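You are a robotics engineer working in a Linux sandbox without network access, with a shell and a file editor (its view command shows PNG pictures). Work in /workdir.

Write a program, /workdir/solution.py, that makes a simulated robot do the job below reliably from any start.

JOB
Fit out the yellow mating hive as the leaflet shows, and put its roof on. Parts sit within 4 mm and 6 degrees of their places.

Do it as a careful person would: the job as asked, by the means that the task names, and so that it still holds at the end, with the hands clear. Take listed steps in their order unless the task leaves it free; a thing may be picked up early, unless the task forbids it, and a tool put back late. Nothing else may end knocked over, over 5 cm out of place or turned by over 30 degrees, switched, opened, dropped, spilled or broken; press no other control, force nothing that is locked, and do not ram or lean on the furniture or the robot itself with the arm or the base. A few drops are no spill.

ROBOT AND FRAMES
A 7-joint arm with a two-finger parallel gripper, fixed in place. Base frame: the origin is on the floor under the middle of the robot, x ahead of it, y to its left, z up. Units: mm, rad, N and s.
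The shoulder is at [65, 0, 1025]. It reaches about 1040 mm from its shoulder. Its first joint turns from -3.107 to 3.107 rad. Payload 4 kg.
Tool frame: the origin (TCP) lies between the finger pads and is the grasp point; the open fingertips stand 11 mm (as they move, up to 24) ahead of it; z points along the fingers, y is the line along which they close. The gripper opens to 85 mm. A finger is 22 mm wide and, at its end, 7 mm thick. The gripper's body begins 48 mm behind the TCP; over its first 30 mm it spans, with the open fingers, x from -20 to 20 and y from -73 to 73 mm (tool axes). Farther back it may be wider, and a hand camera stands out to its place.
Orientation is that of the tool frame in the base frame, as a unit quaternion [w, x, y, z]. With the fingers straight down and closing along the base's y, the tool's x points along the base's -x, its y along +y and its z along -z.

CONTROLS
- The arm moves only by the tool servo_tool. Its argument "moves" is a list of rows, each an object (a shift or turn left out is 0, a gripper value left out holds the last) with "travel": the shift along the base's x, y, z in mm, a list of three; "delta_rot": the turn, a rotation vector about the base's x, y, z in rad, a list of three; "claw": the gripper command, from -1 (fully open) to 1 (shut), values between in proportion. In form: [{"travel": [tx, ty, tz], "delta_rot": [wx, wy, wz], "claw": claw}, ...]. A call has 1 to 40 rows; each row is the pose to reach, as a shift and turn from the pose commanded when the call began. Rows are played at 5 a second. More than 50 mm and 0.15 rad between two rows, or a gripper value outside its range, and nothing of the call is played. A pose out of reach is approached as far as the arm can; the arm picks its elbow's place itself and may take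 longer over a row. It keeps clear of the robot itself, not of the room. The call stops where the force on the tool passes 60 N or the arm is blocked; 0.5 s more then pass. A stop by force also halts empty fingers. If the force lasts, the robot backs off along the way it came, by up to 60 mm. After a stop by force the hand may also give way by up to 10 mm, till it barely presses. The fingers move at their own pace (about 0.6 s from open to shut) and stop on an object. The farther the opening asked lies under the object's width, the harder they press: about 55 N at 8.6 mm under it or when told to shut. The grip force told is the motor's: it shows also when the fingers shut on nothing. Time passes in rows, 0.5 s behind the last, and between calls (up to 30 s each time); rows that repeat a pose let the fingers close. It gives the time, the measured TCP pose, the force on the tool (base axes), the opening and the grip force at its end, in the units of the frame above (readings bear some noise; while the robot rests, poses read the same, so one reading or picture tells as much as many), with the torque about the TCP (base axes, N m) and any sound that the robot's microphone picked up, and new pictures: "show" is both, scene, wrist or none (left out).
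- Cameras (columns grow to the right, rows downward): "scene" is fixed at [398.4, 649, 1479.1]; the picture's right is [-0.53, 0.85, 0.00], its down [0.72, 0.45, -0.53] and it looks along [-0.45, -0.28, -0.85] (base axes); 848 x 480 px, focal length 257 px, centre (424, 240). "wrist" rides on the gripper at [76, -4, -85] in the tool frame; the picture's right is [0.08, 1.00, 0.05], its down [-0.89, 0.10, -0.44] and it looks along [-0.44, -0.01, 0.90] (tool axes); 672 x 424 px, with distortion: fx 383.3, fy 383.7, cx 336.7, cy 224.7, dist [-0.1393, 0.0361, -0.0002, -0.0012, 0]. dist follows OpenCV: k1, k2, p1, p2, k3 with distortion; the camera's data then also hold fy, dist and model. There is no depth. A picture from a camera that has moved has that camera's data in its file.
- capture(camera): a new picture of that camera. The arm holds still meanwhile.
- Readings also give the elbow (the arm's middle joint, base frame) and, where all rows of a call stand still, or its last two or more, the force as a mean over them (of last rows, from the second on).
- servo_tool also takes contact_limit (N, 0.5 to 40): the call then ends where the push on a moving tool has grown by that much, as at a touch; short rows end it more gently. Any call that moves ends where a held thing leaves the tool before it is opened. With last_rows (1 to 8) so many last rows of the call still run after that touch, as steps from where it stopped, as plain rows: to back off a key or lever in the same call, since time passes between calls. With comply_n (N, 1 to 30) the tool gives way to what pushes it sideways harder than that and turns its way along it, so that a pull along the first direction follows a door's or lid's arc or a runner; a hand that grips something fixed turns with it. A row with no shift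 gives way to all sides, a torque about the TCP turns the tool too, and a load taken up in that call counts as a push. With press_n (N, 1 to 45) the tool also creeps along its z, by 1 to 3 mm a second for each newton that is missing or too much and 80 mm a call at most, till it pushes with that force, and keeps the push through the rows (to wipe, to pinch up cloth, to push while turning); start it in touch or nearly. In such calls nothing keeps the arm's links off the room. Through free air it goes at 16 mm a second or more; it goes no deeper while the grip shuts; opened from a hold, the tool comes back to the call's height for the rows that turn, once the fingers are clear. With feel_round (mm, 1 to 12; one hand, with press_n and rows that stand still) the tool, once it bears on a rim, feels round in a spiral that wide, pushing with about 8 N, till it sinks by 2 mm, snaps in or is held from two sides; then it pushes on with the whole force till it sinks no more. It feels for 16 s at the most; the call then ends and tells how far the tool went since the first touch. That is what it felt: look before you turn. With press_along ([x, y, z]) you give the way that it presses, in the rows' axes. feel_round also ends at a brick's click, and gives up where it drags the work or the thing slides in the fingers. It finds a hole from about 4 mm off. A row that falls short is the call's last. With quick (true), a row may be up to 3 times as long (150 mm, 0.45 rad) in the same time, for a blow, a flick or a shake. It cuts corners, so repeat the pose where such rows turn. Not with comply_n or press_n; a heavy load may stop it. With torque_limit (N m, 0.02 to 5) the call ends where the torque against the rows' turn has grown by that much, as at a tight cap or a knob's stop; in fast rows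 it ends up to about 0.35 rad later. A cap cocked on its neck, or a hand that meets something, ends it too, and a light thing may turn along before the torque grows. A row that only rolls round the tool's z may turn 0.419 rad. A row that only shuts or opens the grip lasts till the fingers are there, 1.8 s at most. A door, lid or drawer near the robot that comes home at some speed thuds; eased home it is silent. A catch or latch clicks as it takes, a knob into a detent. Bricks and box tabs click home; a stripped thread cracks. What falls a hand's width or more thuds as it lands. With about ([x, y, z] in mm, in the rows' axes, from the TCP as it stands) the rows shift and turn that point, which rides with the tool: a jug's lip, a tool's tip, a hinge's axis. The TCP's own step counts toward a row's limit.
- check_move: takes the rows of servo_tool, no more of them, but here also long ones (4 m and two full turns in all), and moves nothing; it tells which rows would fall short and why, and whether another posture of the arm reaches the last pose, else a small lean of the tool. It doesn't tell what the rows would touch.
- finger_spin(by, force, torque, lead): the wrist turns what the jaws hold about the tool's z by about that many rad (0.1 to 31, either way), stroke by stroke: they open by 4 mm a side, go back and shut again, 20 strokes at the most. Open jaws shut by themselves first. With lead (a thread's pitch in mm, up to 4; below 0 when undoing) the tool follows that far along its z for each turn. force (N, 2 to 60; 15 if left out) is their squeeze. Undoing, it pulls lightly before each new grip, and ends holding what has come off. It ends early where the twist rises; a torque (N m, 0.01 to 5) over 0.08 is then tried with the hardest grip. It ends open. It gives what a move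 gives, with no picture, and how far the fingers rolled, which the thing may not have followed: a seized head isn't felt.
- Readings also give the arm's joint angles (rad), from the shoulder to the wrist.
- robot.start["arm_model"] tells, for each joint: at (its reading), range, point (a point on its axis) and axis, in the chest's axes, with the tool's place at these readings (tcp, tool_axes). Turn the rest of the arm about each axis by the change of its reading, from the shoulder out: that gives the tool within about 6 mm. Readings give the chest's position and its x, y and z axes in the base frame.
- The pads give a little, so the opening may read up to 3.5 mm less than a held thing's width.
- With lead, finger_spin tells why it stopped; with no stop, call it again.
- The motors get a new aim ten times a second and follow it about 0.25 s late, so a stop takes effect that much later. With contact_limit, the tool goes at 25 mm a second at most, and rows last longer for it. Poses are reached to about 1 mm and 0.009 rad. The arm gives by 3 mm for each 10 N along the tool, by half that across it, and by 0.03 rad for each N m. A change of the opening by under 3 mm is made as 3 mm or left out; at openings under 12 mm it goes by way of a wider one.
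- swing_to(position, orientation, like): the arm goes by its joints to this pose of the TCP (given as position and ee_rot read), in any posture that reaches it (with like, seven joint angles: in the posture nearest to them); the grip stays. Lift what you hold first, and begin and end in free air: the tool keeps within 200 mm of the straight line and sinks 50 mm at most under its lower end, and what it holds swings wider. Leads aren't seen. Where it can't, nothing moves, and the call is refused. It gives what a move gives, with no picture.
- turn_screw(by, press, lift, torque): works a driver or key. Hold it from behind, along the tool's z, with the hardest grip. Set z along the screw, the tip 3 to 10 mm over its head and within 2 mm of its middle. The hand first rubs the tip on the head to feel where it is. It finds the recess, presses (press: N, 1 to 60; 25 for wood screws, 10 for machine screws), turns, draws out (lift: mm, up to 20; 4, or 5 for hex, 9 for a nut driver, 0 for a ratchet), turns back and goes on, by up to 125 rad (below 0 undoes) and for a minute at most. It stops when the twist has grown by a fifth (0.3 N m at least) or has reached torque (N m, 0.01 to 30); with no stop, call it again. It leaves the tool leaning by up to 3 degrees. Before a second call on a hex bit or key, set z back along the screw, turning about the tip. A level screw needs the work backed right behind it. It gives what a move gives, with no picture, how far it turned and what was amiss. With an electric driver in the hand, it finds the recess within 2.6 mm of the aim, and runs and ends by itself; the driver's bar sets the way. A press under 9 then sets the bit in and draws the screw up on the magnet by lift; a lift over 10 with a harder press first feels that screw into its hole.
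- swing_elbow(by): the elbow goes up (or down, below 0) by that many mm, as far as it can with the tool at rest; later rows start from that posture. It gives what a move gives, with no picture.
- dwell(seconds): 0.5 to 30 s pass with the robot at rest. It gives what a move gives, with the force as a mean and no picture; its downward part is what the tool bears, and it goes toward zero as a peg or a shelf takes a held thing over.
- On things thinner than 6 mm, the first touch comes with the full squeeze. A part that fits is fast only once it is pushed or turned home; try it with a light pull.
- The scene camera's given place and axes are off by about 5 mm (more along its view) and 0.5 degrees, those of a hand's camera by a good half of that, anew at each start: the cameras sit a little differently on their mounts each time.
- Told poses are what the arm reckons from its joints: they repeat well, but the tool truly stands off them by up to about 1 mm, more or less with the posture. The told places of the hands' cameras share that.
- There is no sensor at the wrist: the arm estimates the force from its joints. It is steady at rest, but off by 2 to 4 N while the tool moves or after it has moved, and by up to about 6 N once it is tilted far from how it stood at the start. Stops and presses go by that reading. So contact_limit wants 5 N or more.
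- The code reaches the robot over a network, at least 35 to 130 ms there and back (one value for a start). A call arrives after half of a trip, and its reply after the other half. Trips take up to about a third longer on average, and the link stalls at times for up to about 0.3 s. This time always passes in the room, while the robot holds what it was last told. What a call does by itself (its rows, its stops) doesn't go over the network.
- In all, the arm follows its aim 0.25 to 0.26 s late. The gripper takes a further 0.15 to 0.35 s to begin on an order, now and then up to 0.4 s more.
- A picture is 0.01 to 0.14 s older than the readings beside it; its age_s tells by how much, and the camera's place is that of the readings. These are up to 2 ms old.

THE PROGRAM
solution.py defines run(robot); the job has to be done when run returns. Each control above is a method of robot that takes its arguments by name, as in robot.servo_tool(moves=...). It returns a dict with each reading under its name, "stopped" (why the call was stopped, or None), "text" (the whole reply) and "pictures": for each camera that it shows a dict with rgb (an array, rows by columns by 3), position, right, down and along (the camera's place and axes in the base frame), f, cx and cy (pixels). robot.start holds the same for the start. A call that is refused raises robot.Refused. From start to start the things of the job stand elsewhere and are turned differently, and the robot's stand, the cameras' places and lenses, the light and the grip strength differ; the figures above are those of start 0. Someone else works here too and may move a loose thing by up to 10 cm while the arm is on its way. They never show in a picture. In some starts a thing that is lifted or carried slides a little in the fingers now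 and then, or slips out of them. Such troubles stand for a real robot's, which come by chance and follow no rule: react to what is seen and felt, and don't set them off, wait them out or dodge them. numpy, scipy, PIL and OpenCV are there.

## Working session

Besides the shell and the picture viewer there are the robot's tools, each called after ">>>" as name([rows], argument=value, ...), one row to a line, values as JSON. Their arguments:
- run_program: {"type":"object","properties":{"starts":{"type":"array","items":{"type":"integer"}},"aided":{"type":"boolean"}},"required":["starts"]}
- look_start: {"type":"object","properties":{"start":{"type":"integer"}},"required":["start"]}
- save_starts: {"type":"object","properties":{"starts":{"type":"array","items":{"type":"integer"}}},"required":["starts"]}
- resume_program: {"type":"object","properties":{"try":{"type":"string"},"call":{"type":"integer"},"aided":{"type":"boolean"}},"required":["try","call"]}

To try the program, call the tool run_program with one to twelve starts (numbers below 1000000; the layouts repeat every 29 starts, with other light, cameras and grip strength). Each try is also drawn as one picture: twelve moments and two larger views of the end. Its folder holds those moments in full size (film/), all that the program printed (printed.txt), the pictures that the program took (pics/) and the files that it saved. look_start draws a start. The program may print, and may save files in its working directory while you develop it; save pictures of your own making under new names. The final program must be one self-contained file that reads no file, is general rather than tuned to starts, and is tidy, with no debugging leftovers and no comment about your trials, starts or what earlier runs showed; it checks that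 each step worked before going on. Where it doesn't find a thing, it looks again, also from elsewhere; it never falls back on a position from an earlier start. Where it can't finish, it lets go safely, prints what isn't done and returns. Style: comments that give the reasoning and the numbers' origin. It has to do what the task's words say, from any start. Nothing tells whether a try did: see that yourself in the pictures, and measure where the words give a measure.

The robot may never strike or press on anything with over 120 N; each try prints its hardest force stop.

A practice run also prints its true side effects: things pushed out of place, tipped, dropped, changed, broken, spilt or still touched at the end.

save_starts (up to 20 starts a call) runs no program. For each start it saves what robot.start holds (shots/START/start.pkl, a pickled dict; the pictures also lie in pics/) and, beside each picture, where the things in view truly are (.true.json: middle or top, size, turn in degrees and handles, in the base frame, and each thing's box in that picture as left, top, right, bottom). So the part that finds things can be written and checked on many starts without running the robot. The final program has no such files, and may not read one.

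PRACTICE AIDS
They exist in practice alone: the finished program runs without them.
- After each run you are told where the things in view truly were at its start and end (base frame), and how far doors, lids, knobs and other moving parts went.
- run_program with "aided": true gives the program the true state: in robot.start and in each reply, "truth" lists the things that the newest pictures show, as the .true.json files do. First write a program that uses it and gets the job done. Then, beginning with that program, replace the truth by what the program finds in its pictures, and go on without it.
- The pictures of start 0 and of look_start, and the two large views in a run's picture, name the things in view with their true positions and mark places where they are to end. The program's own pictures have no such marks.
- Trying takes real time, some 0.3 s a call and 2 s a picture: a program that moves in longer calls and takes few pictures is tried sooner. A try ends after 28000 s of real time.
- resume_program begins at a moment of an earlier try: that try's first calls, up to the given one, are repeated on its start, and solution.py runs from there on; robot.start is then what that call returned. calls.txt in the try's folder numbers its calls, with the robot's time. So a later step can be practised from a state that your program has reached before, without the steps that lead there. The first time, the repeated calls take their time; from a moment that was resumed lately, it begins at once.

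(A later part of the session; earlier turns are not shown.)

```bash
cd /workdir; cat src/c_sight.py src/d_scene.py
```

```text
# ---------------------------------------------------------------- fitting shapes to pictures

# Two colour ratios (as logarithms) that mark a strongly coloured part, and the least they reach.
HUES = {'excluder': (((-1, 1, 0), (0, 1, -1)), 0.08), 'slide': (((1, -1, 0), (1, 0, -1)), 0.3)}


class View:
    """A picture of the hand's camera, with the hand and the things that may hide something."""

    def __init__(self, picture, hand, things):
        self.hand, self.things = hand, things
        axes = square(np.column_stack([picture['right'], picture['down'], picture['along']]))
        self.T = self.told = pose(picture['position'], axes)
        self.focus = np.array([picture['f'], picture.get('fy', picture['f'])])
        self.centre = np.array([picture['cx'], picture['cy']]) - 0.5    # to pixel middles
        self.distortion = picture.get('dist', np.zeros(5))
        # In logarithms an edge has the same contrast in light and shade.
        self.image = cv2.GaussianBlur(np.log(np.float32(picture['rgb']) + 25), (0, 0), 0.6)

    def project(self, points):
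        p = apply(inverse(self.T), points)
        x, y = np.moveaxis(p[..., :2] / np.maximum(p[..., 2:], 1), -1, 0)
        k1, k2, p1, p2, k3 = self.distortion
        r = np.minimum(x * x + y * y, 3.5)       # the polynomial holds only within the picture
        k = 1 + r * (k1 + r * (k2 + r * k3)) + 2 * np.clip(p1 * y + p2 * x, -0.02, 0.02)
        return np.stack([x * k + p2 * r, y * k + p1 * r], -1) * self.focus + self.centre

    def sees(self, points, things):
        pixels = self.project(points)
        seen = ((pixels > 4) & (pixels < np.array(self.image.shape[1::-1]) - 5)).all(1)
        seen &= (points - self.T[:3, 3]) @ self.T[:3, 2] > 20
        for thing in things:
            if seen.any():
                seen[seen] = ~thing.hides(self.T[:3, 3], points[seen])
        return seen

    def colours(self, pixels):
        return cv2.remap(self.image, np.float32(pixels), None, cv2.INTER_CUBIC,
                         borderMode=cv2.BORDER_REPLICATE)


class Outline:
    """Those edge points of a thing that show in a view, and what the picture holds across them."""

    def __init__(self, view, thing):
        self.view, self.thing = view, thing
        shape = thing.shape
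        others = [other for other in view.hand + view.things if other is not thing]
        self.seen = view.sees(apply(thing.T, shape.points + 0.6 * shape.out), [thing] + others)
        rays = apply(inverse(thing.T), view.T[:3, 3]) - shape.points
        silhouette = shape.convex & ((rays * shape.u).sum(1) * (rays * shape.v).sum(1) < 0)
        self.weight = np.where(silhouette, 1, 0.5)[self.seen]     # creases show by shading only
        if thing.kind in HUES:
            beyond = shape.points + 0.6 * shape.out - 0.5 * rays
            self.contour = (silhouette & ~shape.hides(shape.points[0] + rays[0], beyond))[self.seen]
            self.weight *= np.where(self.contour, 1, 0.5)
        # A point counts by the pixels that it stands for, so edges seen end on count little.
        self.distance = np.linalg.norm(rays[self.seen], axis=1)
        pixels = 5 * view.focus[0] * np.linalg.norm(np.cross(shape.along, rays)[self.seen], axis=1) / self.distance ** 2
        self.weight *= np.minimum(pixels / 4, np.sqrt(pixels / 4))

    def project(self):
        """Brings the pixels up to date, and the gain: pixels across the edge for 1 mm of shift."""
        shape, T = self.thing.shape, self.thing.T
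        self.points = apply(T, shape.points[self.seen])
        self.pixels = self.view.project(self.points)
        slopes = (self.view.project(self.points[:, None] + 0.1 * np.eye(3)) - self.pixels[:, None]) * 10
        self.tangent = unit(np.einsum('ni,nij->nj', shape.along[self.seen] @ T[:3, :3].T, slopes))
        self.normal = self.tangent[:, ::-1] * (-1, 1)
        self.gain = np.einsum('nij,nj->ni', slopes, self.normal)
        return self

    def leverage(self, frame):
        """Pixels across the edge for a shift along, and a turn about, each axis of a frame."""
        torque = np.cross(self.points - frame[:3, 3], self.gain)
        return np.hstack([self.gain @ frame[:3, :3], torque @ frame[:3, :3]])

    def peaks(self, reach):
        """In half pixels from -reach to reach across each edge point: how clear an edge the
        picture has there (0 to 1), and its exact offset."""
        steps = np.arange(-reach - 2, reach + 2.1, 0.5)
        across = self.pixels[:, None] + steps[:, None] * self.normal[:, None]
        colours = sum(self.view.colours(across + s * self.tangent[:, None]) for s in (-1.5, 0, 1.5)) / 3
        change = np.linalg.norm(colours[:, 4:-2] - colours[:, 2:-4], axis=2)
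        a, b, c = change[:, :-2], change[:, 1:-1], change[:, 2:]
        # Grain and wood texture stay under 0.05 a pixel; real edges lie at 0.1 to 0.6.
        clear = ((b > a) & (b >= c)) * b ** 2 / (b ** 2 + 0.08 ** 2)
        if self.thing.kind in HUES:
            # The part's colour has to end at its contour, and to go on across its other edges.
            ratios, least = HUES[self.thing.kind]
            hue = (colours @ np.float32(ratios).T).min(2)
            outward = (self.thing.shape.out[self.seen] @ self.thing.T[:3, :3].T * self.gain).sum(1) > 0
            inner, outer = np.where(outward[:, None], (hue[:, :-8], hue[:, 8:]), (hue[:, 8:], hue[:, :-8]))
            fall = (inner - outer) / np.maximum(inner, 0.3)
            clear *= inner > least - 0.3 * (self.distance[:, None] < 220)      # faces that graze the sight pale
            clear *= np.clip(np.where(self.contour[:, None], 4 * fall, 2 - 3 * abs(fall)), 0, 1)
        return clear, steps[4:-4] + np.clip(0.25 * (a - c) / np.minimum(a - 2 * b + c, -1e-9), -0.5, 0.5)

    def match(self, reach):
        """For each edge point the weight and the offset of the likeliest edge in the picture."""
        clear, offset = self.project().peaks(reach)
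        best = np.arange(len(clear)), (clear * np.exp(-1.4 * (offset / reach) ** 2)).argmax(1)
        return clear[best] * self.weight, offset[best]


def outlines(views, thing):
    return [line for line in (Outline(view, thing) for view in views) if len(line.weight) > 5]


def nudged(T, frame, step):
    """The pose after a shift and a turn (six numbers) in the axes of a frame."""
    return frame @ moved(pose(), step[:3], step[3:]) @ inverse(frame) @ T


def robust_step(A, offset, weight, gone, spread, reach):
    """Least squares that discount stray edges. The unknowns have gone that far from their first
    guess, and are expected within spread of it."""
    step = np.zeros(len(spread))
    for _ in range(5):
        trust = weight / (1 + (4 * (offset - A @ step) / reach) ** 2) ** 2
        step = np.linalg.solve(A.T * trust @ A + np.diag(spread ** -2.0),
                               A.T @ (trust * offset) - gone / spread ** 2)
    return step


def search(lines, frame, spread):
    """The step within spread that lays most edge points on edges. A random search that narrows
    down, as least squares alone would settle on a neighbouring parallel edge."""
    A = np.vstack([line.project().leverage(frame) for line in lines]) * spread
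    lengths = np.linalg.norm(A, axis=1)
    telling = np.flatnonzero(lengths > 0.1 * lengths.max())
    travel = np.sqrt((lengths[telling] ** 2).mean())
    reach = int(min(2.2 * travel, 70)) + 3
    clear = np.vstack([line.peaks(reach)[0] * line.weight[:, None] for line in lines])
    random = np.random.default_rng(0)
    some = random.permutation(telling)[:300]
    A, clear = np.float32(2 * A[some]), np.float32(clear[some])
    starts = np.arange(len(A)) * clear.shape[1]
    steps = np.vstack([np.zeros(6), random.uniform(-1, 1, (2000, 6))])
    for width in 0.3 * 0.6 ** np.arange(6):
        blurred = cv2.GaussianBlur(clear, (0, 1), max(1.6, 0.8 * width * travel)).ravel()
        columns = np.clip(np.float32(steps) @ A.T + 2 * reach + 0.5, 0, 4 * reach).astype(int)
        score = blurred[starts + columns].sum(1) * (1 - 0.01 * (steps ** 2).sum(1))     # ties go to short steps
        best = steps[np.argsort(-score)[:30]]
        steps = np.vstack([best, np.repeat(best, 25, 0) + width * random.normal(size=(750, 6))])
        steps = np.clip(steps, -1.2, 1.2)
    return best[0] * spread


def support(lines):
    """The share of the edge points that have an edge of the picture within about a pixel. It is
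    taken for the worst of the thing's axes, as a shift along some edges leaves those in place."""
    if not lines:
        return 0
    clear, offset = np.hstack([line.match(2) for line in lines])
    found, weight = clear * np.exp(-0.5 * offset ** 2), np.hstack([line.weight for line in lines])
    overall = found.sum() / (weight.sum() + 8)      # a few points alone prove nothing
    telling = np.vstack([unit(line.gain @ line.thing.T[:3, :3]) ** 2 for line in lines])
    return min(overall, ((found @ telling + 4 * overall) / (weight @ telling + 4)).min())


def fit(thing, views, spread, frame=None):
    """Moves the thing to where the views show it, and gives the support. spread tells how far
    it may be off, along and about the axes of frame (else the base's, at its middle)."""
    frame = pose(thing.middle) if frame is None else frame
    spread = np.array(spread, float)
    lines = outlines(views, thing)
    if not lines:
        return 0
    gone = search(lines, frame, spread)
    thing.T = nudged(thing.T, frame, gone)
    lines = outlines(views, thing)
    for reach in (4, 3, 2) if lines else ():
        weight, offset = np.hstack([line.match(reach) for line in lines])
        A = np.vstack([line.leverage(frame) for line in lines])
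        weight /= 1 + (0.5 * A[:, :3]) ** 2 @ np.ones(3)      # from close by the model's own errors count
        step = robust_step(A, offset, weight, gone, spread / 2, reach)
        thing.T, gone = nudged(thing.T, frame, step), gone + step
    return support(lines)


# --------------------------------------------------------------------------- finding things

CELL, PLAN = 3.0, 1020      # a plan view's cell, and its half width: a little over the arm's reach
SURE = 0.25                 # the least support at which a fit is believed
FAINT = 0.2                 # the same before calibration, and for the thin excluder


def on_table(shift, yaw):
    """The spread of a thing that stands on a level surface."""
    return shift, shift, 1, 0.003, 0.003, yaw


def enlarged(image, factor):
    return cv2.resize(np.float32(image), None, fx=factor, fy=factor)


def from_above(view, height, fineness=1):
    """A view's picture cast on a level plane, and a weight that favours steep sight."""
    ticks = np.arange(-PLAN, PLAN, 8 * CELL) + 3.5 * CELL
    points = np.dstack(np.meshgrid(ticks, ticks, height))
    seen = view.sees(points.reshape(-1, 3), view.hand).reshape(points.shape[:2])
    weight = enlarged(seen, 8) ** 4 * enlarged(unit(points - view.T[:3, 3])[..., 2] ** 6, 8)
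    return view.colours(enlarged(view.project(points), 8 * fineness)), weight


def table_height(views):
    """The height at which neighbouring views agree best on the texture."""
    def agreement(height):
        layers = [from_above(view, height) for view in views]
        signs = [np.sign(cv2.GaussianBlur(c[..., 1], (0, 0), 1.2) - cv2.GaussianBlur(c[..., 1], (0, 0), 4))
                 * (weight > 0.01) for c, weight in layers]
        products = np.multiply(signs[1:], signs[:-1])
        return products.sum() / (abs(products).sum() + 1)

    rough = max(np.arange(600, 900, 15), key=agreement)       # any bench that one stands at
    return float(max(rough + np.arange(-9, 10, 3), key=agreement))


def rectangles(views, size, height, tint, solid):
    """Places and yaws of level rectangles of a size at a height, the likeliest first. They are
    rated by the edges along their four sides, and by standing out in the tint (weights of red,
    green and blue). A solid one also has the tint rising inward across each side."""
    tinted = edges = total = 0
    for view in views:
        colours, weight = from_above(view, height, 2)
        gx, gy = cv2.Sobel(colours, -1, 1, 0) / 8, cv2.Sobel(colours, -1, 0, 1) / 8
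        xx, yy, xy = (cv2.transform(g, np.ones((1, 3))) for g in (gx * gx, gy * gy, gx * gy))
        # With doubled angles, edges add up whichever of their sides is the brighter.
        doubled = np.dstack([xx - yy, 2 * xy]) / (xx + yy + 0.12 ** 2)[..., None]
        edges += enlarged(doubled, 0.5) * weight[..., None]
        tinted += enlarged(colours, 0.5) @ np.float32(tint) * weight
        total += weight
    tinted = (tinted - total * tinted.sum() / total.sum()) / (total + 1e-4)
    layers = cv2.GaussianBlur(np.float32(np.dstack([edges / (total[..., None] + 0.003), tinted])), (0, 0), 1.3)
    a, b = (int(round(side / 2 / CELL)) for side in size)
    best, yaws = np.zeros((2, *total.shape), np.float32)
    for yaw in np.radians(np.arange(0, 180, 5, np.float32)):
        spin = cv2.getRotationMatrix2D((PLAN / CELL, PLAN / CELL), float(np.degrees(yaw)), 1)
        cos, sin, shade = cv2.split(cv2.warpAffine(layers, spin, best.shape))
        across = cos * np.cos(2 * yaw) + sin * np.sin(2 * yaw)
        score = 0
        for axis, half, side in ((1, a, (1, 2 * b + 1)), (0, b, (2 * a + 1, 1))):
            edge = cv2.blur(across if axis else -across, side)
            rise = cv2.blur(cv2.Sobel(shade, -1, axis, 1 - axis), side) * (0.5 if solid else 0)
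            score += sum(np.roll(np.sqrt(np.maximum(edge + s * rise, 0)), s * half, axis) for s in SIDES)
        contrast = cv2.blur(shade, (2 * a + 1, 2 * b + 1)) - cv2.blur(shade, (2 * a + 25, 2 * b + 25))
        score = cv2.warpAffine(score ** 2 * np.sqrt(0.003 + np.maximum(contrast, 0)), spin, best.shape,
                               flags=cv2.WARP_INVERSE_MAP | cv2.INTER_LINEAR)
        yaws[score > best], best = yaw, np.maximum(best, score)
    while best.max() > 0:
        cell = cv2.minMaxLoc(best)[3]
        yield np.array(cell) * CELL - PLAN, yaws[cell[::-1]]
        cv2.circle(best, cell, 6 + min(a, b) // 2, 0, -1)


def laid(kind, rotation):
    """The pose of a model that is turned so and rests at height 0, its middle over the origin."""
    corners = apply(turn(rotation), MODELS[kind].corners)
    return moved(turn(rotation), -(corners.min(0) + corners.max(0) * (1, 1, 0)) / (2, 2, 1))


# How a thing may rest: its pose under the middle of the rectangle that it shows from above, that
# rectangle's size and height, the thing's tint, and whether the rectangle is solid.
GREY, WOOD, RED, GREEN = (-0.6, 0, 1), (0.5, 0.5, 0), (1, -1, 0), (-1, 1.5, -0.5)
RESTS = {
    'roof': [(pose(), (244, 159), 35, (-1, 0.5, 0.5), True)],
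    'crown board': [(pose(), (213, 128), 5, WOOD, True)],
    'hive': [(pose(), (214, 129), 113, (0, 0, 0), False)],     # some benches are as yellow
    'frame': [(pose((0, 0, 21)), (22, 129), 109, WOOD, True)],
    'stand': [],
    'feeder': [(pose(), (56, 108), 70, GREY, False)],
    'excluder': [(pose((0, 0, SLOT_FLOOR)), (14, 112), 85, GREEN, True)],
    'block': [(pose(), (80, 210), 6, GREY, True)],
    'slide': [(laid('slide', 1.32 * X), (44, 82), 10, RED, True),      # on its knob
              (laid('slide', -np.pi / 2 * X), (44, 82), 10, RED, True)],
}
# The excluder leans a little, and the slide may lie on something: spreads in their own axes.
PLAY = {'excluder': (5, 8, 1.5, 0.01, 0.08, 0.05), 'slide': (5, 7, 5, 0.11, 0.06, 0.06)}
ROUGHLY = (4, 4, 5, 0.04, 0.04, 0.04)
ONE_WAY_ROUND = ('hive', 'block', 'slide')
STANDING = ('hive', 'roof', 'crown board', 'feeder', 'stand', 'block')


class Scene:
    """What is known of the bench and the things on it."""

    def __init__(self):
        self.things = []
        self.table = 800      # a cautious guess, until it is measured
        self.bench = []       # places at which there is bench, as things stood there
        self.size = 0.96
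        self.mount_error = pose()      # from the hand camera's told pose to its true one

    def all(self, kind):
        return [thing for thing in self.things if thing.kind == kind]

    def make(self, kind, T):
        return Thing(kind, MODELS[kind].scaled(self.size), T)

    def within(self, thing, place, yaw=0):
        """A pose given in the measures of a thing's model."""
        return thing.T @ standing(self.size * np.array(place), yaw)

    def guesses(self, kind, views):
        """Poses at which a thing may be: by what holds it or what it holds, and by its looks."""
        if kind == 'stand':
            yield from (self.within(frame, (0, 0, -21)) for frame in self.all('frame'))
        if kind == 'block':
            for plate in self.all('excluder'):
                for s in SIDES:
                    place = self.within(plate, (0, s * 42.5, 0))[:2, 3]
                    yield standing((*place, self.table), yaw_of(plate.T) + (s > 0) * np.pi)
        for rest, size, height, tint, solid in RESTS[kind]:
            found = rectangles(views, self.size * np.array(size), self.table + self.size * height, tint, solid)
            for place, yaw in itertools.islice(found, 6):
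                for flip in (0, np.pi)[:1 + (kind in ONE_WAY_ROUND)]:
                    yield standing((*place, self.table), yaw + flip) @ pose(self.size * rest[:3, 3], rest[:3, :3])

    def find(self, things, views):
        """Moves things of one kind to the best supported poses. Tells whether all were found."""
        kind, rated = things[0].kind, []
        self.things[:] = [thing for thing in self.things if thing not in things]
        for T in [thing.T for thing in things] + list(self.guesses(kind, views)):
            trial = self.make(kind, T)
            if any(trial.gap(other) < -14 for other in self.things if other.found):
                continue
            rating = fit(trial, views, on_table(25, 0.3) if kind in ('excluder', 'block') else on_table(14, 0.15))
            if kind in PLAY:
                rating = fit(trial, views, PLAY[kind], trial.T)
            if rating > (FAINT if kind == 'excluder' else 0.4):
                rated.append((rating, trial))
        for thing in things:
            thing.found = bool(rated)
            if rated:
                thing.T = max(rated, key=lambda pair: pair[0])[1].T
                rated = [(rating, trial) for rating, trial in rated if trial.gap(thing) > 0]
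        self.things += things
        return all(thing.found for thing in things)

    def begin(self, views):
        """Starts afresh from the roof, whose plain outline gives a first measure of everything."""
        def assume(table, size, mount_error, T):
            self.table, self.size, self.mount_error = table, size, mount_error
            self.things[:] = [self.make('roof', T)]
            for view in views:
                view.T = view.told @ mount_error
            return self.things[0]

        trials, first = [], (table_height(views), 0.96, pose())
        assume(*first, pose())
        for T in list(self.guesses('roof', views)):
            roof = assume(*first, T)
            fit(roof, views, on_table(14, 0.15))
            self.calibrate(views, (8, 8, 6, 4, 3))
            rating = support(outlines(views, roof)) * (abs(self.size - 0.96) < 0.12)
            trials.append((rating, self.table, self.size, self.mount_error, roof.T))
        assume(*max(trials, key=lambda trial: trial[0])[1:])

    def refit(self, thing, views, spread=None, frame=None):
        """Brings the pose of a thing up to date, along with the parts that were set in it."""
        before = thing.T
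        if thing.kind in STANDING and spread is None and abs(before[2, 3] - self.table) < 4:
            thing.T, spread = standing((*before[:2, 3], self.table), yaw_of(before)), on_table(5, 0.04)
        elif frame is None:
            frame, spread = thing.T @ pose(thing.shape.middle), spread or PLAY.get(thing.kind, ROUGHLY)
        if fit(thing, views, spread, frame) < (FAINT if thing.kind == 'excluder' else SURE):
            thing.T = before
            raise Trouble(f'the {thing.kind} does not show where it was expected')
        self.carry_along(thing, before)

    def carry_along(self, holder, before):
        for part in self.things:
            if part.holder is holder:
                part.T = holder.T @ inverse(before) @ part.T

    def find_leaflet(self, views):
        """The leaflet matters as an obstacle: a white board up to 460 by 350 mm that leans back
        at 54 degrees from its lower edge. It is taken as a flight of steps."""
        steps = Shape([(span(245), (0.72 * z - 35, 190), (z, z + 29)) for z in range(0, 290, 29)])
        for place, yaw in itertools.islice(rectangles(views, (440, 60), self.table, (0, 0, 3), True), 30):
            yaw += np.pi * (level(yaw + np.pi / 2)[:2] @ place < 0)
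            leaflet = Thing('leaflet', steps, standing((*place, self.table), yaw))
            facing = level(yaw + np.pi / 2)[:2] @ unit(place) > 0.8 and np.linalg.norm(place) < 900
            if facing and all(leaflet.gap(thing) > -25 for thing in self.things):
                self.things.append(leaflet)
                return

    def align(self, view):
        """Shifts a view onto the things as they are known, for as long as the mount is not."""
        lines = [line for thing in self.things if thing.kind in STANDING for line in outlines([view], thing)]
        if lines:
            frame = pose(np.vstack([line.project().points for line in lines]).mean(0))
            step = search(lines, frame, np.array([14, 14, 14, 0.015, 0.015, 0.02]))
            view.T = nudged(view.T, frame, -step)

    def calibrate(self, views, reaches):
        """Adjusts together the camera's mount, the bench's height, the kit's size and the places
        of the things that stand on the bench. Each view may be off a little by itself, too."""
        things = list({thing: 0 for view in views for thing in view.things if thing.kind in STANDING})
        first = 8 + 6 * len(views)
        spread = np.array([3] * 3 + [0.006] * 3 + [15, 0.04] + ([0.3] * 3 + [0.0007] * 3) * len(views)
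                          + [10, 10, 0.1] * len(things))
        for thing in things:
            thing.T = standing((*thing.T[:2, 3], self.table), yaw_of(thing.T))
        for reach in reaches:
            gone = np.zeros(len(spread))
            gone[:6] = np.hstack(difference(pose(), self.mount_error))
            blocks, matches = [], []
            for v, view in enumerate(views):
                own = slice(8 + 6 * v, 14 + 6 * v)
                gone[own] = np.hstack(difference(pose(), inverse(view.told @ self.mount_error) @ view.T))
                for t, thing in enumerate(things):
                    for line in outlines([view], thing) if thing in view.things else ():
                        matches.append(line.match(reach))
                        A = np.zeros((len(line.weight), len(spread)))
                        A[:, :6] = A[:, own] = -line.leverage(view.T)
                        A[:, 6] = line.gain[:, 2]
                        A[:, 7] = (line.gain * (line.points - thing.T[:3, 3])).sum(1) / self.size
                        A[:, first + 3 * t:first + 3 * t + 3] = line.leverage(thing.T)[:, (0, 1, 5)]
                        blocks.append(A)
            if not matches:
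                return
            weight, offset = np.hstack(matches)
            step = robust_step(np.vstack(blocks), offset, weight, gone, spread, reach)
            self.mount_error = nudged(self.mount_error, self.mount_error, step[:6])
            self.table, self.size = self.table + step[6], self.size + step[7]
            for view, own in zip(views, step[8:first].reshape(-1, 6)):
                view.T = nudged(view.T, view.T, step[:6] + own)
            for thing, (x, y, yaw) in zip(things, step[first:].reshape(-1, 3)):
                thing.T = thing.T @ standing((x, y, 0), yaw)
            for thing in {*things, *self.things}:
                thing.T = moved(thing.T, step[6] * Z)
                if thing.kind in MODELS:
                    thing.shape = MODELS[thing.kind].scaled(self.size)
```

```bash
cd /workdir; cat src/e_arm.py src/f_plan.py
```

```text
# -------------------------------------------------------------------------------------- arm

class Trouble(Exception):
    """A step did not work; the message tells what was seen or felt."""


DOWNWARD = pose(axes=np.diag([1.0, -1, -1]))     # fingers down, the camera on the side of +x
MAST = np.array([-115, 174])      # the robot's own mast, from the shoulder
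MAST_ROOM = 85                    # the radii of the mast and of a link, and a little air


def bent(roll, bend):
    """The rotation of a pair of joints: about the link, then across it."""
    c, s, C, S = np.cos(roll), np.sin(roll), np.cos(bend), np.sin(bend)
    return np.array([[c * C, -s, c * S], [s * C, c, s * S], [-S, 0, C]])


def pointing(direction, near):
    """Roll and bend that point a link, with the roll within a quarter turn of near."""
    roll, bend = np.arctan2(direction[1], direction[0]), np.arctan2(np.hypot(*direction[:2]), direction[2])
    return (roll, bend) if abs(wrap(roll - near)) < np.pi / 2 else (wrap(roll + np.pi), -bend)


class Arm:
    """Moves the tool, and tells which poses are in reach with the elbow up."""

    def __init__(self, robot):
        self.robot = robot
        self.read(robot.start)
        self.aim = self.T
        model = robot.start['arm_model']
        chest = pose(robot.start['chest position'], np.array(robot.start['chest axes']).T)
        joints = apply(chest, model['point'])
        self.shoulder = np.append(joints[0][:2], joints[1][2])
        self.upper = np.linalg.norm(joints[3] - joints[1])
        self.lower = np.linalg.norm(joints[5] - joints[3])
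        self.hand = np.linalg.norm(apply(chest, model['tcp']) - joints[5])
        self.limits = np.array(model['range'])[:, 1]
        self.stretch = self.upper + self.lower - 8     # leaves the elbow bent by 0.3 rad

    def read(self, reply):
        self.reply = reply
        self.T = pose(reply['position'], Rotation.from_quat(np.roll(reply['ee_rot'], -1)).as_matrix())
        self.opening = reply['grip_width']
        self.angles = np.array(reply['joint angles'])

    def bearing(self, place):
        return np.arctan2(place[1] - self.shoulder[1], place[0] - self.shoulder[0])

    def wrist(self, T):
        return T[:3, 3] - self.hand * T[:3, 2] - self.shoulder

    def elbow(self, T):
        """The elbow, from the shoulder, as high as the mast allows; and the room left there."""
        wrist = self.wrist(T)
        far, ahead = min(np.linalg.norm(wrist), self.stretch), unit(wrist)
        part = (far ** 2 + self.upper ** 2 - self.lower ** 2) / (2 * far)
        right = unit(np.cross(ahead, Z)) * np.sqrt(max(self.upper ** 2 - part ** 2, 1))
        swivel = np.arange(0, 0.95, 0.1)[:, None]
        elbows = part * ahead + np.cos(swivel) * np.cross(right, ahead) + np.sin(swivel) * right
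        along = np.linspace(0, 1, 12)[:, None, None]
        links = np.vstack([along * elbows, elbows + along * (wrist - elbows)])
        room = np.linalg.norm(links[..., :2] - MAST, axis=2).min(0) - MAST_ROOM
        best = np.minimum(room, 25).argmax()
        return elbows[best], room[best]

    def joints(self, T):
        wrist, elbow = self.wrist(T), self.elbow(T)[0]
        first = pointing(elbow, np.arctan2(wrist[1], wrist[0]))
        forearm = unit(wrist - elbow) @ bent(*first)
        second = np.arctan2(forearm[1], forearm[0]), np.arccos(forearm[2])
        R = bent(*first) @ bent(*second)
        third = pointing(T[:3, 2] @ R, 0)
        x = -T[:3, 0] @ R @ bent(*third)
        return np.array([*first, *second, *third, np.arctan2(x[1], x[0])]) * (1, 1, -1, 1, -1, 1, -1)

    def tool(self, q):
        upper = bent(q[0], q[1])
        lower = upper @ bent(-q[2], q[3])
        R = lower @ bent(-q[4], q[5]) @ bent(np.pi - q[6], 0)
        return pose(self.shoulder + self.upper * upper[:, 2] + self.lower * lower[:, 2] + self.hand * R[:, 2], R)

    def slack(self, T):
        """How far a pose is from the arm's nearest limit, in mm (0.01 rad count as 1 mm); below
        0 it is out of reach. A straight wrist counts as a limit, as the joints flip there."""
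        wrist = self.wrist(T)
        reach = min(self.stretch - np.linalg.norm(wrist), np.linalg.norm(wrist[:2]) - 170)
        if reach < 0:
            return reach
        q = self.joints(T)
        joints = (self.limits - abs(q) - (0.2, 0.2, 0.2, 0.08, 0.2, 0.05, 0.2)).min()
        return min(reach, 2 * self.elbow(T)[1], 100 * joints, 100 * (abs(q[5]) - 0.2))

    def drawn_in(self, T):
        """The pose, drawn level toward the shoulder as far as the arm's reach asks for."""
        for _ in range(30):
            wrist = self.wrist(T)
            if np.linalg.norm(wrist) < self.stretch and self.joints(T)[5] < self.limits[5] - 0.05:
                break
            T = moved(T, -10 * unit(wrist * [1, 1, 0]))
        return T

    def swing(self, angles):
        """Goes to a posture with all joints turning evenly. Left to itself the arm lets its elbow
        drift sideways until it meets the mast; this way the posture is known at all times. Short
        stretches keep the tool as near the straight line as swing_to demands."""
        count = int(abs(angles - self.angles).max() / 1.3) + 1
        for q in np.linspace(self.angles, angles, count + 1)[1:]:
            T = self.tool(q)
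            quaternion = np.roll(Rotation.from_matrix(T[:3, :3]).as_quat(), 1)
            try:
                self.read(self.robot.swing_to(position=T[:3, 3].tolist(), orientation=quaternion.tolist(),
                                              like=q.tolist()))
            except self.robot.Refused as refusal:
                raise Trouble(f'the arm refused a swing: {refusal}') from refusal
            if not self.arrived(T):
                raise Trouble(self.reply['stopped'] or 'the arm fell short of its aim')

    def arrived(self, T):
        """Rows count from the last aim; after a stop or a shortfall, from where the tool got to."""
        shift, rotation = difference(self.T, T)
        done = not self.reply['stopped'] and np.linalg.norm(shift) < 6 and np.linalg.norm(rotation) < 0.05
        self.aim = T if done and 'out of reach' not in self.reply['text'] else self.T
        return done

    def line(self, T, pace=20, **options):
        """Goes straight to a pose, by at most pace mm a row. Tells whether it got there."""
        start = self.aim
        shift, rotation = difference(start, T)
        count = int(max(np.linalg.norm(shift) / pace, np.linalg.norm(rotation) / 0.1)) + 1
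        for shares in np.array_split(np.arange(1, count + 1) / count, (count + 39) // 40):
            poses = [moved(start, share * shift, share * rotation) for share in shares]
            rows = [{'travel': travel.tolist(), 'delta_rot': turning.tolist()}
                    for travel, turning in (difference(self.aim, T) for T in poses)]
            self.read(self.robot.servo_tool(moves=rows, **options))
            if not self.arrived(poses[-1]):
                if "on the row's line" in self.reply['text']:
                    share = difference(start, self.T)[0] @ shift / max(shift @ shift, 1)
                    self.aim = moved(start, share * shift, share * rotation)
                return False
        return True

    def move(self, T, pace=20, **options):
        if not self.line(T, pace, **options):
            raise Trouble(self.reply['stopped'] or 'the arm fell short of its aim')

    def grip(self, opening):
        self.read(self.robot.servo_tool(moves=[{'claw': float(np.clip(1 - 2 * opening / WIDEST, -1, 1))}]))
        self.arrived(self.aim)


# --------------------------------------------------------------------------------- planning

BACK_OFF = 45       # the fingers come in and draw back along their axis by this much
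HOVER = 25          # the air under a part where its free travel begins and ends

# Where a part is taken from above: the closing axis, the width and top of what is gripped, how
# far down the fingers may reach, and the places along it.
HANDLES = {'excluder': (X, 3, 97, 26, (0, -15, 15, -30, 30)), 'feeder': (Y, 12, 91.7, 22, (0,)),
           'frame': (X, 22, 88, 11, (0, -15, 15, -30, 30)), 'crown board': (Y, 16, 18.8, 12.3, (0, -20, 20)),
           'roof': (Y, 22, 52.5, 15.8, (0, -20, 20))}

# A grip: the tool's pose in the part's frame, the width held, and what speaks against it.
Grip = namedtuple('Grip', 'T width cost')
# Where a part goes: the thing that takes it (or none) and its pose in that thing's frame (or the
# base's); the length of the way in; the height under which it is past every edge that could catch
# it; its play along its x and y; and the height from which it has to sink in by itself.
Seat = namedtuple('Seat', 'holder T depth home play drop', defaults=(0, 6, (0, 0), 0))


def grips_of(kind, size):
    def both_ways(axis, width, tip, lean, cost):
        ahead = turn(lean * axis)[:3, :3] @ -Z
        place = tip - tip_ahead(size * width) * ahead
        return [Grip(pose(place, np.column_stack([np.cross(s * axis, ahead), s * axis, ahead])), size * width, cost)
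                for s in SIDES]

    grips = []
    if kind == 'slide':
        # By the knob, the pads' nearer corners 1.5 mm off the plate: only this grip clears the hive.
        for lean in np.radians((0, 5, 10, 20, 30, 40, 50, 60, 75, 90, 110)):
            tip = (0, -1.5 * size - 1.5 - PAD * abs(np.cos(lean)), size * (76 - 7 * np.cos(lean)))
            grips += both_ways(X, 16, np.array(tip), lean, 10 * abs(lean - 0.2))
        # By its edges from behind, when it lies on the knob.
        for lean, height in itertools.product(-np.radians(np.arange(15, 130, 10)), (70, 54)):
            tip = size * height * Z + 8 * turn(lean * X)[:3, :3] @ -Z
            grips += both_ways(X, 44, tip, lean, (70 - height) / 2)
        return grips
    axis, width, top, depth, places = HANDLES[kind]
    for lean, place in itertools.product(np.radians(np.arange(-42, 43, 7)), places):
        sunk = size * depth - PAD * abs(np.sin(lean))
        tip = (size * top - sunk) * Z + (place + np.tan(lean) * sunk / 2) * np.cross(Z, axis)
        grips += both_ways(axis, width, tip, lean, 60 * abs(lean) + abs(place))
    return grips


def seat_pose(seat):
    return seat.holder.T @ seat.T if seat.holder else seat.T


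class Planner:
    """Chooses grips, viewpoints and routes that are in reach and touch nothing."""

    def __init__(self, arm, scene, mount):
        self.arm, self.scene, self.mount = arm, scene, mount
        self.held = self.grip = None      # the part in the fingers, and how they hold it

    def hand(self, T, opening, pads=True):
        return Thing('hand', hand_shape(round(opening, 1), tuple(self.mount[:3, 3]), pads), T)

    def room(self, body, without=()):
        """The least distance from a body to the bench and the things on it."""
        return min([body.heights.min() - self.scene.table]
                   + [body.gap(thing) for thing in self.scene.things if thing not in without])

    def opening(self, part, T, width):
        """How wide the fingers can stand round a part, and the room that is left then."""
        for extra in (24, 16, 10, 6, 3.5):
            room = self.room(self.hand(T, width + extra), [part])
            if room > extra / 4:
                break
        return width + extra, room + extra / 2

    def merit(self, part, T, depth, grip):
        """How well a grip suits a part at a pose that it leaves upward by depth; -inf if not at all."""
        tool = T @ grip.T
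        poses = tool, tool @ pose(-BACK_OFF * Z), moved(tool, (depth + HOVER) * Z)
        slack = 40
        for T in poses[::-1]:
            slack = min(slack, self.arm.slack(T))
            if slack < 0:
                return -np.inf
        flips = np.ptp([self.arm.joints(T) for T in poses], axis=0).max() > 1.4
        body = min(self.room(self.hand(T, grip.width + 16, pads=False), [part]) for T in poses)
        fingers = self.opening(part, tool, grip.width)[1]
        if flips or body < 1 or fingers < 1:
            return -np.inf
        return 8 * np.sqrt(slack) + 2 * min(body, 12) + 4 * min(fingers, 10) - 30 * (1 + tool[2, 2]) - grip.cost

    def merits(self, part, seat, grips):
        return np.array([self.merit(part, moved(seat_pose(seat), seat.drop * Z), seat.depth, grip) for grip in grips])

    def way_out(self, part):
        """How far a part has to rise before it has 12 mm of air to everything but the bench."""
        others = [thing for thing in self.scene.things if thing is not part]
        for rise in range(0, 130, 5):
            raised = part.at(moved(part.T, (rise + HOVER - 8) * Z))
            if all(raised.gap(other) > 12 for other in others):
                break
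        return rise

    def choose(self, part, seats, worth=None):
        """The best way to bring a part to one of the seats: its merit, the grip and the seat.
        worth tells what each seat is worth by itself."""
        grips = grips_of(part.kind, self.scene.size)
        taking = self.merits(part, Seat(None, part.T, self.way_out(part)), grips)
        grips, taking = list(itertools.compress(grips, taking > -np.inf)), taking[taking > -np.inf]
        best = -np.inf, None, None
        for seat, extra in zip(seats, np.zeros(len(seats)) if worth is None else worth):
            if grips and extra > -np.inf:
                total = taking + self.merits(part, seat, grips) + extra
                if total.max() > best[0]:
                    best = total.max(), grips[total.argmax()], seat
        return best

    def prospect(self, part, seat, seats, worth=None):
        """The merit of bringing a part to one of the seats, if it were in this seat."""
        present, part.T = part.T, seat_pose(seat)
        merit = self.choose(part, seats, worth)[0]
        part.T = present
        return merit

    def bodies(self, T):
        """The hand at a pose, with what it holds."""
        hand = self.hand(T, round(self.arm.opening))
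        return [hand, self.held.at(T @ inverse(self.grip.T))] if self.held else [hand]

    def headroom(self, T):
        """How far the hand and its load are above the tallest loose thing. Above that height the
        way stays free even if someone moves a thing."""
        tops = [thing.heights.max() for thing in self.scene.things if thing.kind in MODELS and thing is not self.held]
        return min(body.heights.min() for body in self.bodies(T)) - max([self.scene.table + RIM] + tops)

    def aloft(self, T):
        fixed = [thing for thing in self.scene.things if thing.kind not in MODELS]
        return self.headroom(T) > 8 and all(body.gap(thing) > 0 for body in self.bodies(T) for thing in fixed)

    def above(self, T, air=15):
        return self.arm.drawn_in(moved(T, max(air - self.headroom(T), 0) * Z))

    def route(self, goal):
        """Postures that lead to a pose aloft, if need be by a detour upward and inward."""
        arm = self.arm
        for rise, inward in ((0, 0), (40, 0), (80, 40), (130, 80), (190, 140)):
            detour = [self.above(moved(T, -inward * level(arm.bearing(T[:3, 3]))), 15 + rise) for T in (arm.T, goal)]
            stops = [arm.angles] + [arm.joints(T) for T in detour if rise and arm.slack(T) > -10] + [arm.joints(goal)]
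            if all(self.aloft(arm.tool(q)) for a, b in zip(stops, stops[1:]) for q in np.linspace(a, b, 20)[1:]):
                return stops[1:]
        raise Trouble('the arm has no free way there')

    def sighting(self, eye, direction, spin):
        """The tool's pose with the camera at eye. The direction shows a little above the
        picture's middle, clear of the fingers."""
        gaze = self.mount[:3, :3] @ unit(np.array([0, -0.13, 1]))
        T = turn(swing(-Z, direction)) @ turn(spin * Z) @ DOWNWARD @ turn(swing(gaze, Z))
        return moved(T, eye - T[:3, :3] @ self.mount[:3, 3])

    def viewpoint(self, thing, sides):
        """A pose aloft that shows a thing, as nearly as may be from one of the sides (in its own
        axes, toward the camera)."""
        others = [other for other in self.scene.things if other is not thing]
        points = apply(thing.T, thing.shape.points[::7] + thing.shape.out[::7])
        wanted = unit(np.array(sides, float)) @ thing.T[:3, :3].T
        rated = []
        for pitch, azimuth in itertools.product((0.15, 0.45, 0.75), np.arange(12) * np.pi / 6):
            side = np.cos(pitch) * Z + np.sin(pitch) * level(azimuth)
            # The camera is 110 mm behind the fingertips, and these stay above everything.
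            distance = max(150 + thing.shape.radius, (self.scene.table + RIM + 150 - thing.middle[2]) / side[2])
            eye = thing.middle + distance * side
            hidden = np.any([other.hides(eye, points) for other in others], axis=0).mean()
            for spin in np.arange(8) * np.pi / 4:
                T = self.sighting(eye, -side, spin)
                if self.arm.slack(T) > 0:
                    way = abs(self.arm.joints(T) - self.arm.angles).max()
                    rated.append(((wanted @ side).max() - 0.5 * hidden - 0.03 * way - 0.2 * T[2, 2], T))
        for _, T in sorted(rated, key=lambda pair: -pair[0]):
            if self.aloft(moved(T, -7 * Z)):
                return T
        raise Trouble(f'no viewpoint of the {thing.kind} is in reach')

    def lookouts(self, T, thing, view):
        """Poses on both sides of T from which a thing shows best past the part in the hand."""
        view, points = copy.copy(view), apply(thing.T, thing.shape.points[::5])

        def shown(T):
            view.T = T @ self.mount
            return view.sees(points, self.bodies(T)).mean()

        for s in SIDES:
            poses = [self.above(moved(T, (T[:3, :3] @ (x, s * y, 0)) * (1, 1, 0)), air)
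                     for x, y, air in itertools.product((0, -70, 70), (140, 190, 240), (30, 90))]
            poses = [T for T in poses if self.arm.slack(T) > -5 and self.aloft(T)]
            if poses:
                yield max(poses, key=shown)

    def clearings(self, part):
        """Seats on the bare bench for a part, lying as it does now but turned any way."""
        places = [(a + b) / 2 for a, b in itertools.combinations_with_replacement(self.scene.bench, 2)]
        others = [thing for thing in self.scene.things if thing is not part]

        def laid_at(place, yaw=0):
            return moved(turn(yaw * Z, part.middle) @ part.T, (place - part.middle) * (1, 1, 0))

        def freedom(place):
            far = np.linalg.norm((place - self.arm.shoulder)[:2])     # the hand can lean most at mid reach
            return min([90] + [part.at(laid_at(place)).gap(other) for other in others]) - 0.2 * abs(far - 620)

        chosen = []
        for place in sorted(places, key=freedom, reverse=True):
            if len(chosen) < 4 and all(np.linalg.norm(place - other) > 90 for other in chosen):
                chosen.append(place)
        poses = [laid_at(place, yaw) for place in chosen for yaw in np.arange(12) * np.pi / 6]
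        return [Seat(None, T) for T in poses if all(part.at(T).gap(other) > 15 for other in others)]

    def next_move(self, part, seats, slots):
        """The grip and the seat that bring a part nearer to its place. Where no one grip suits
        both ends, it is stood up in a slot on the way, and before that perhaps laid down anew."""
        _, grip, seat = self.choose(part, seats)
        if not grip and slots:
            worth = [self.prospect(part, slot, seats) for slot in slots]
            _, grip, seat = self.choose(part, slots, worth)
            if not grip and max(worth) > -np.inf:
                spots = self.clearings(part)
                _, grip, seat = self.choose(part, spots, [self.prospect(part, spot, slots, worth) for spot in spots])
        if not grip:
            raise Trouble(f'no grip on the {part.kind} is in reach')
        return grip, seat
```

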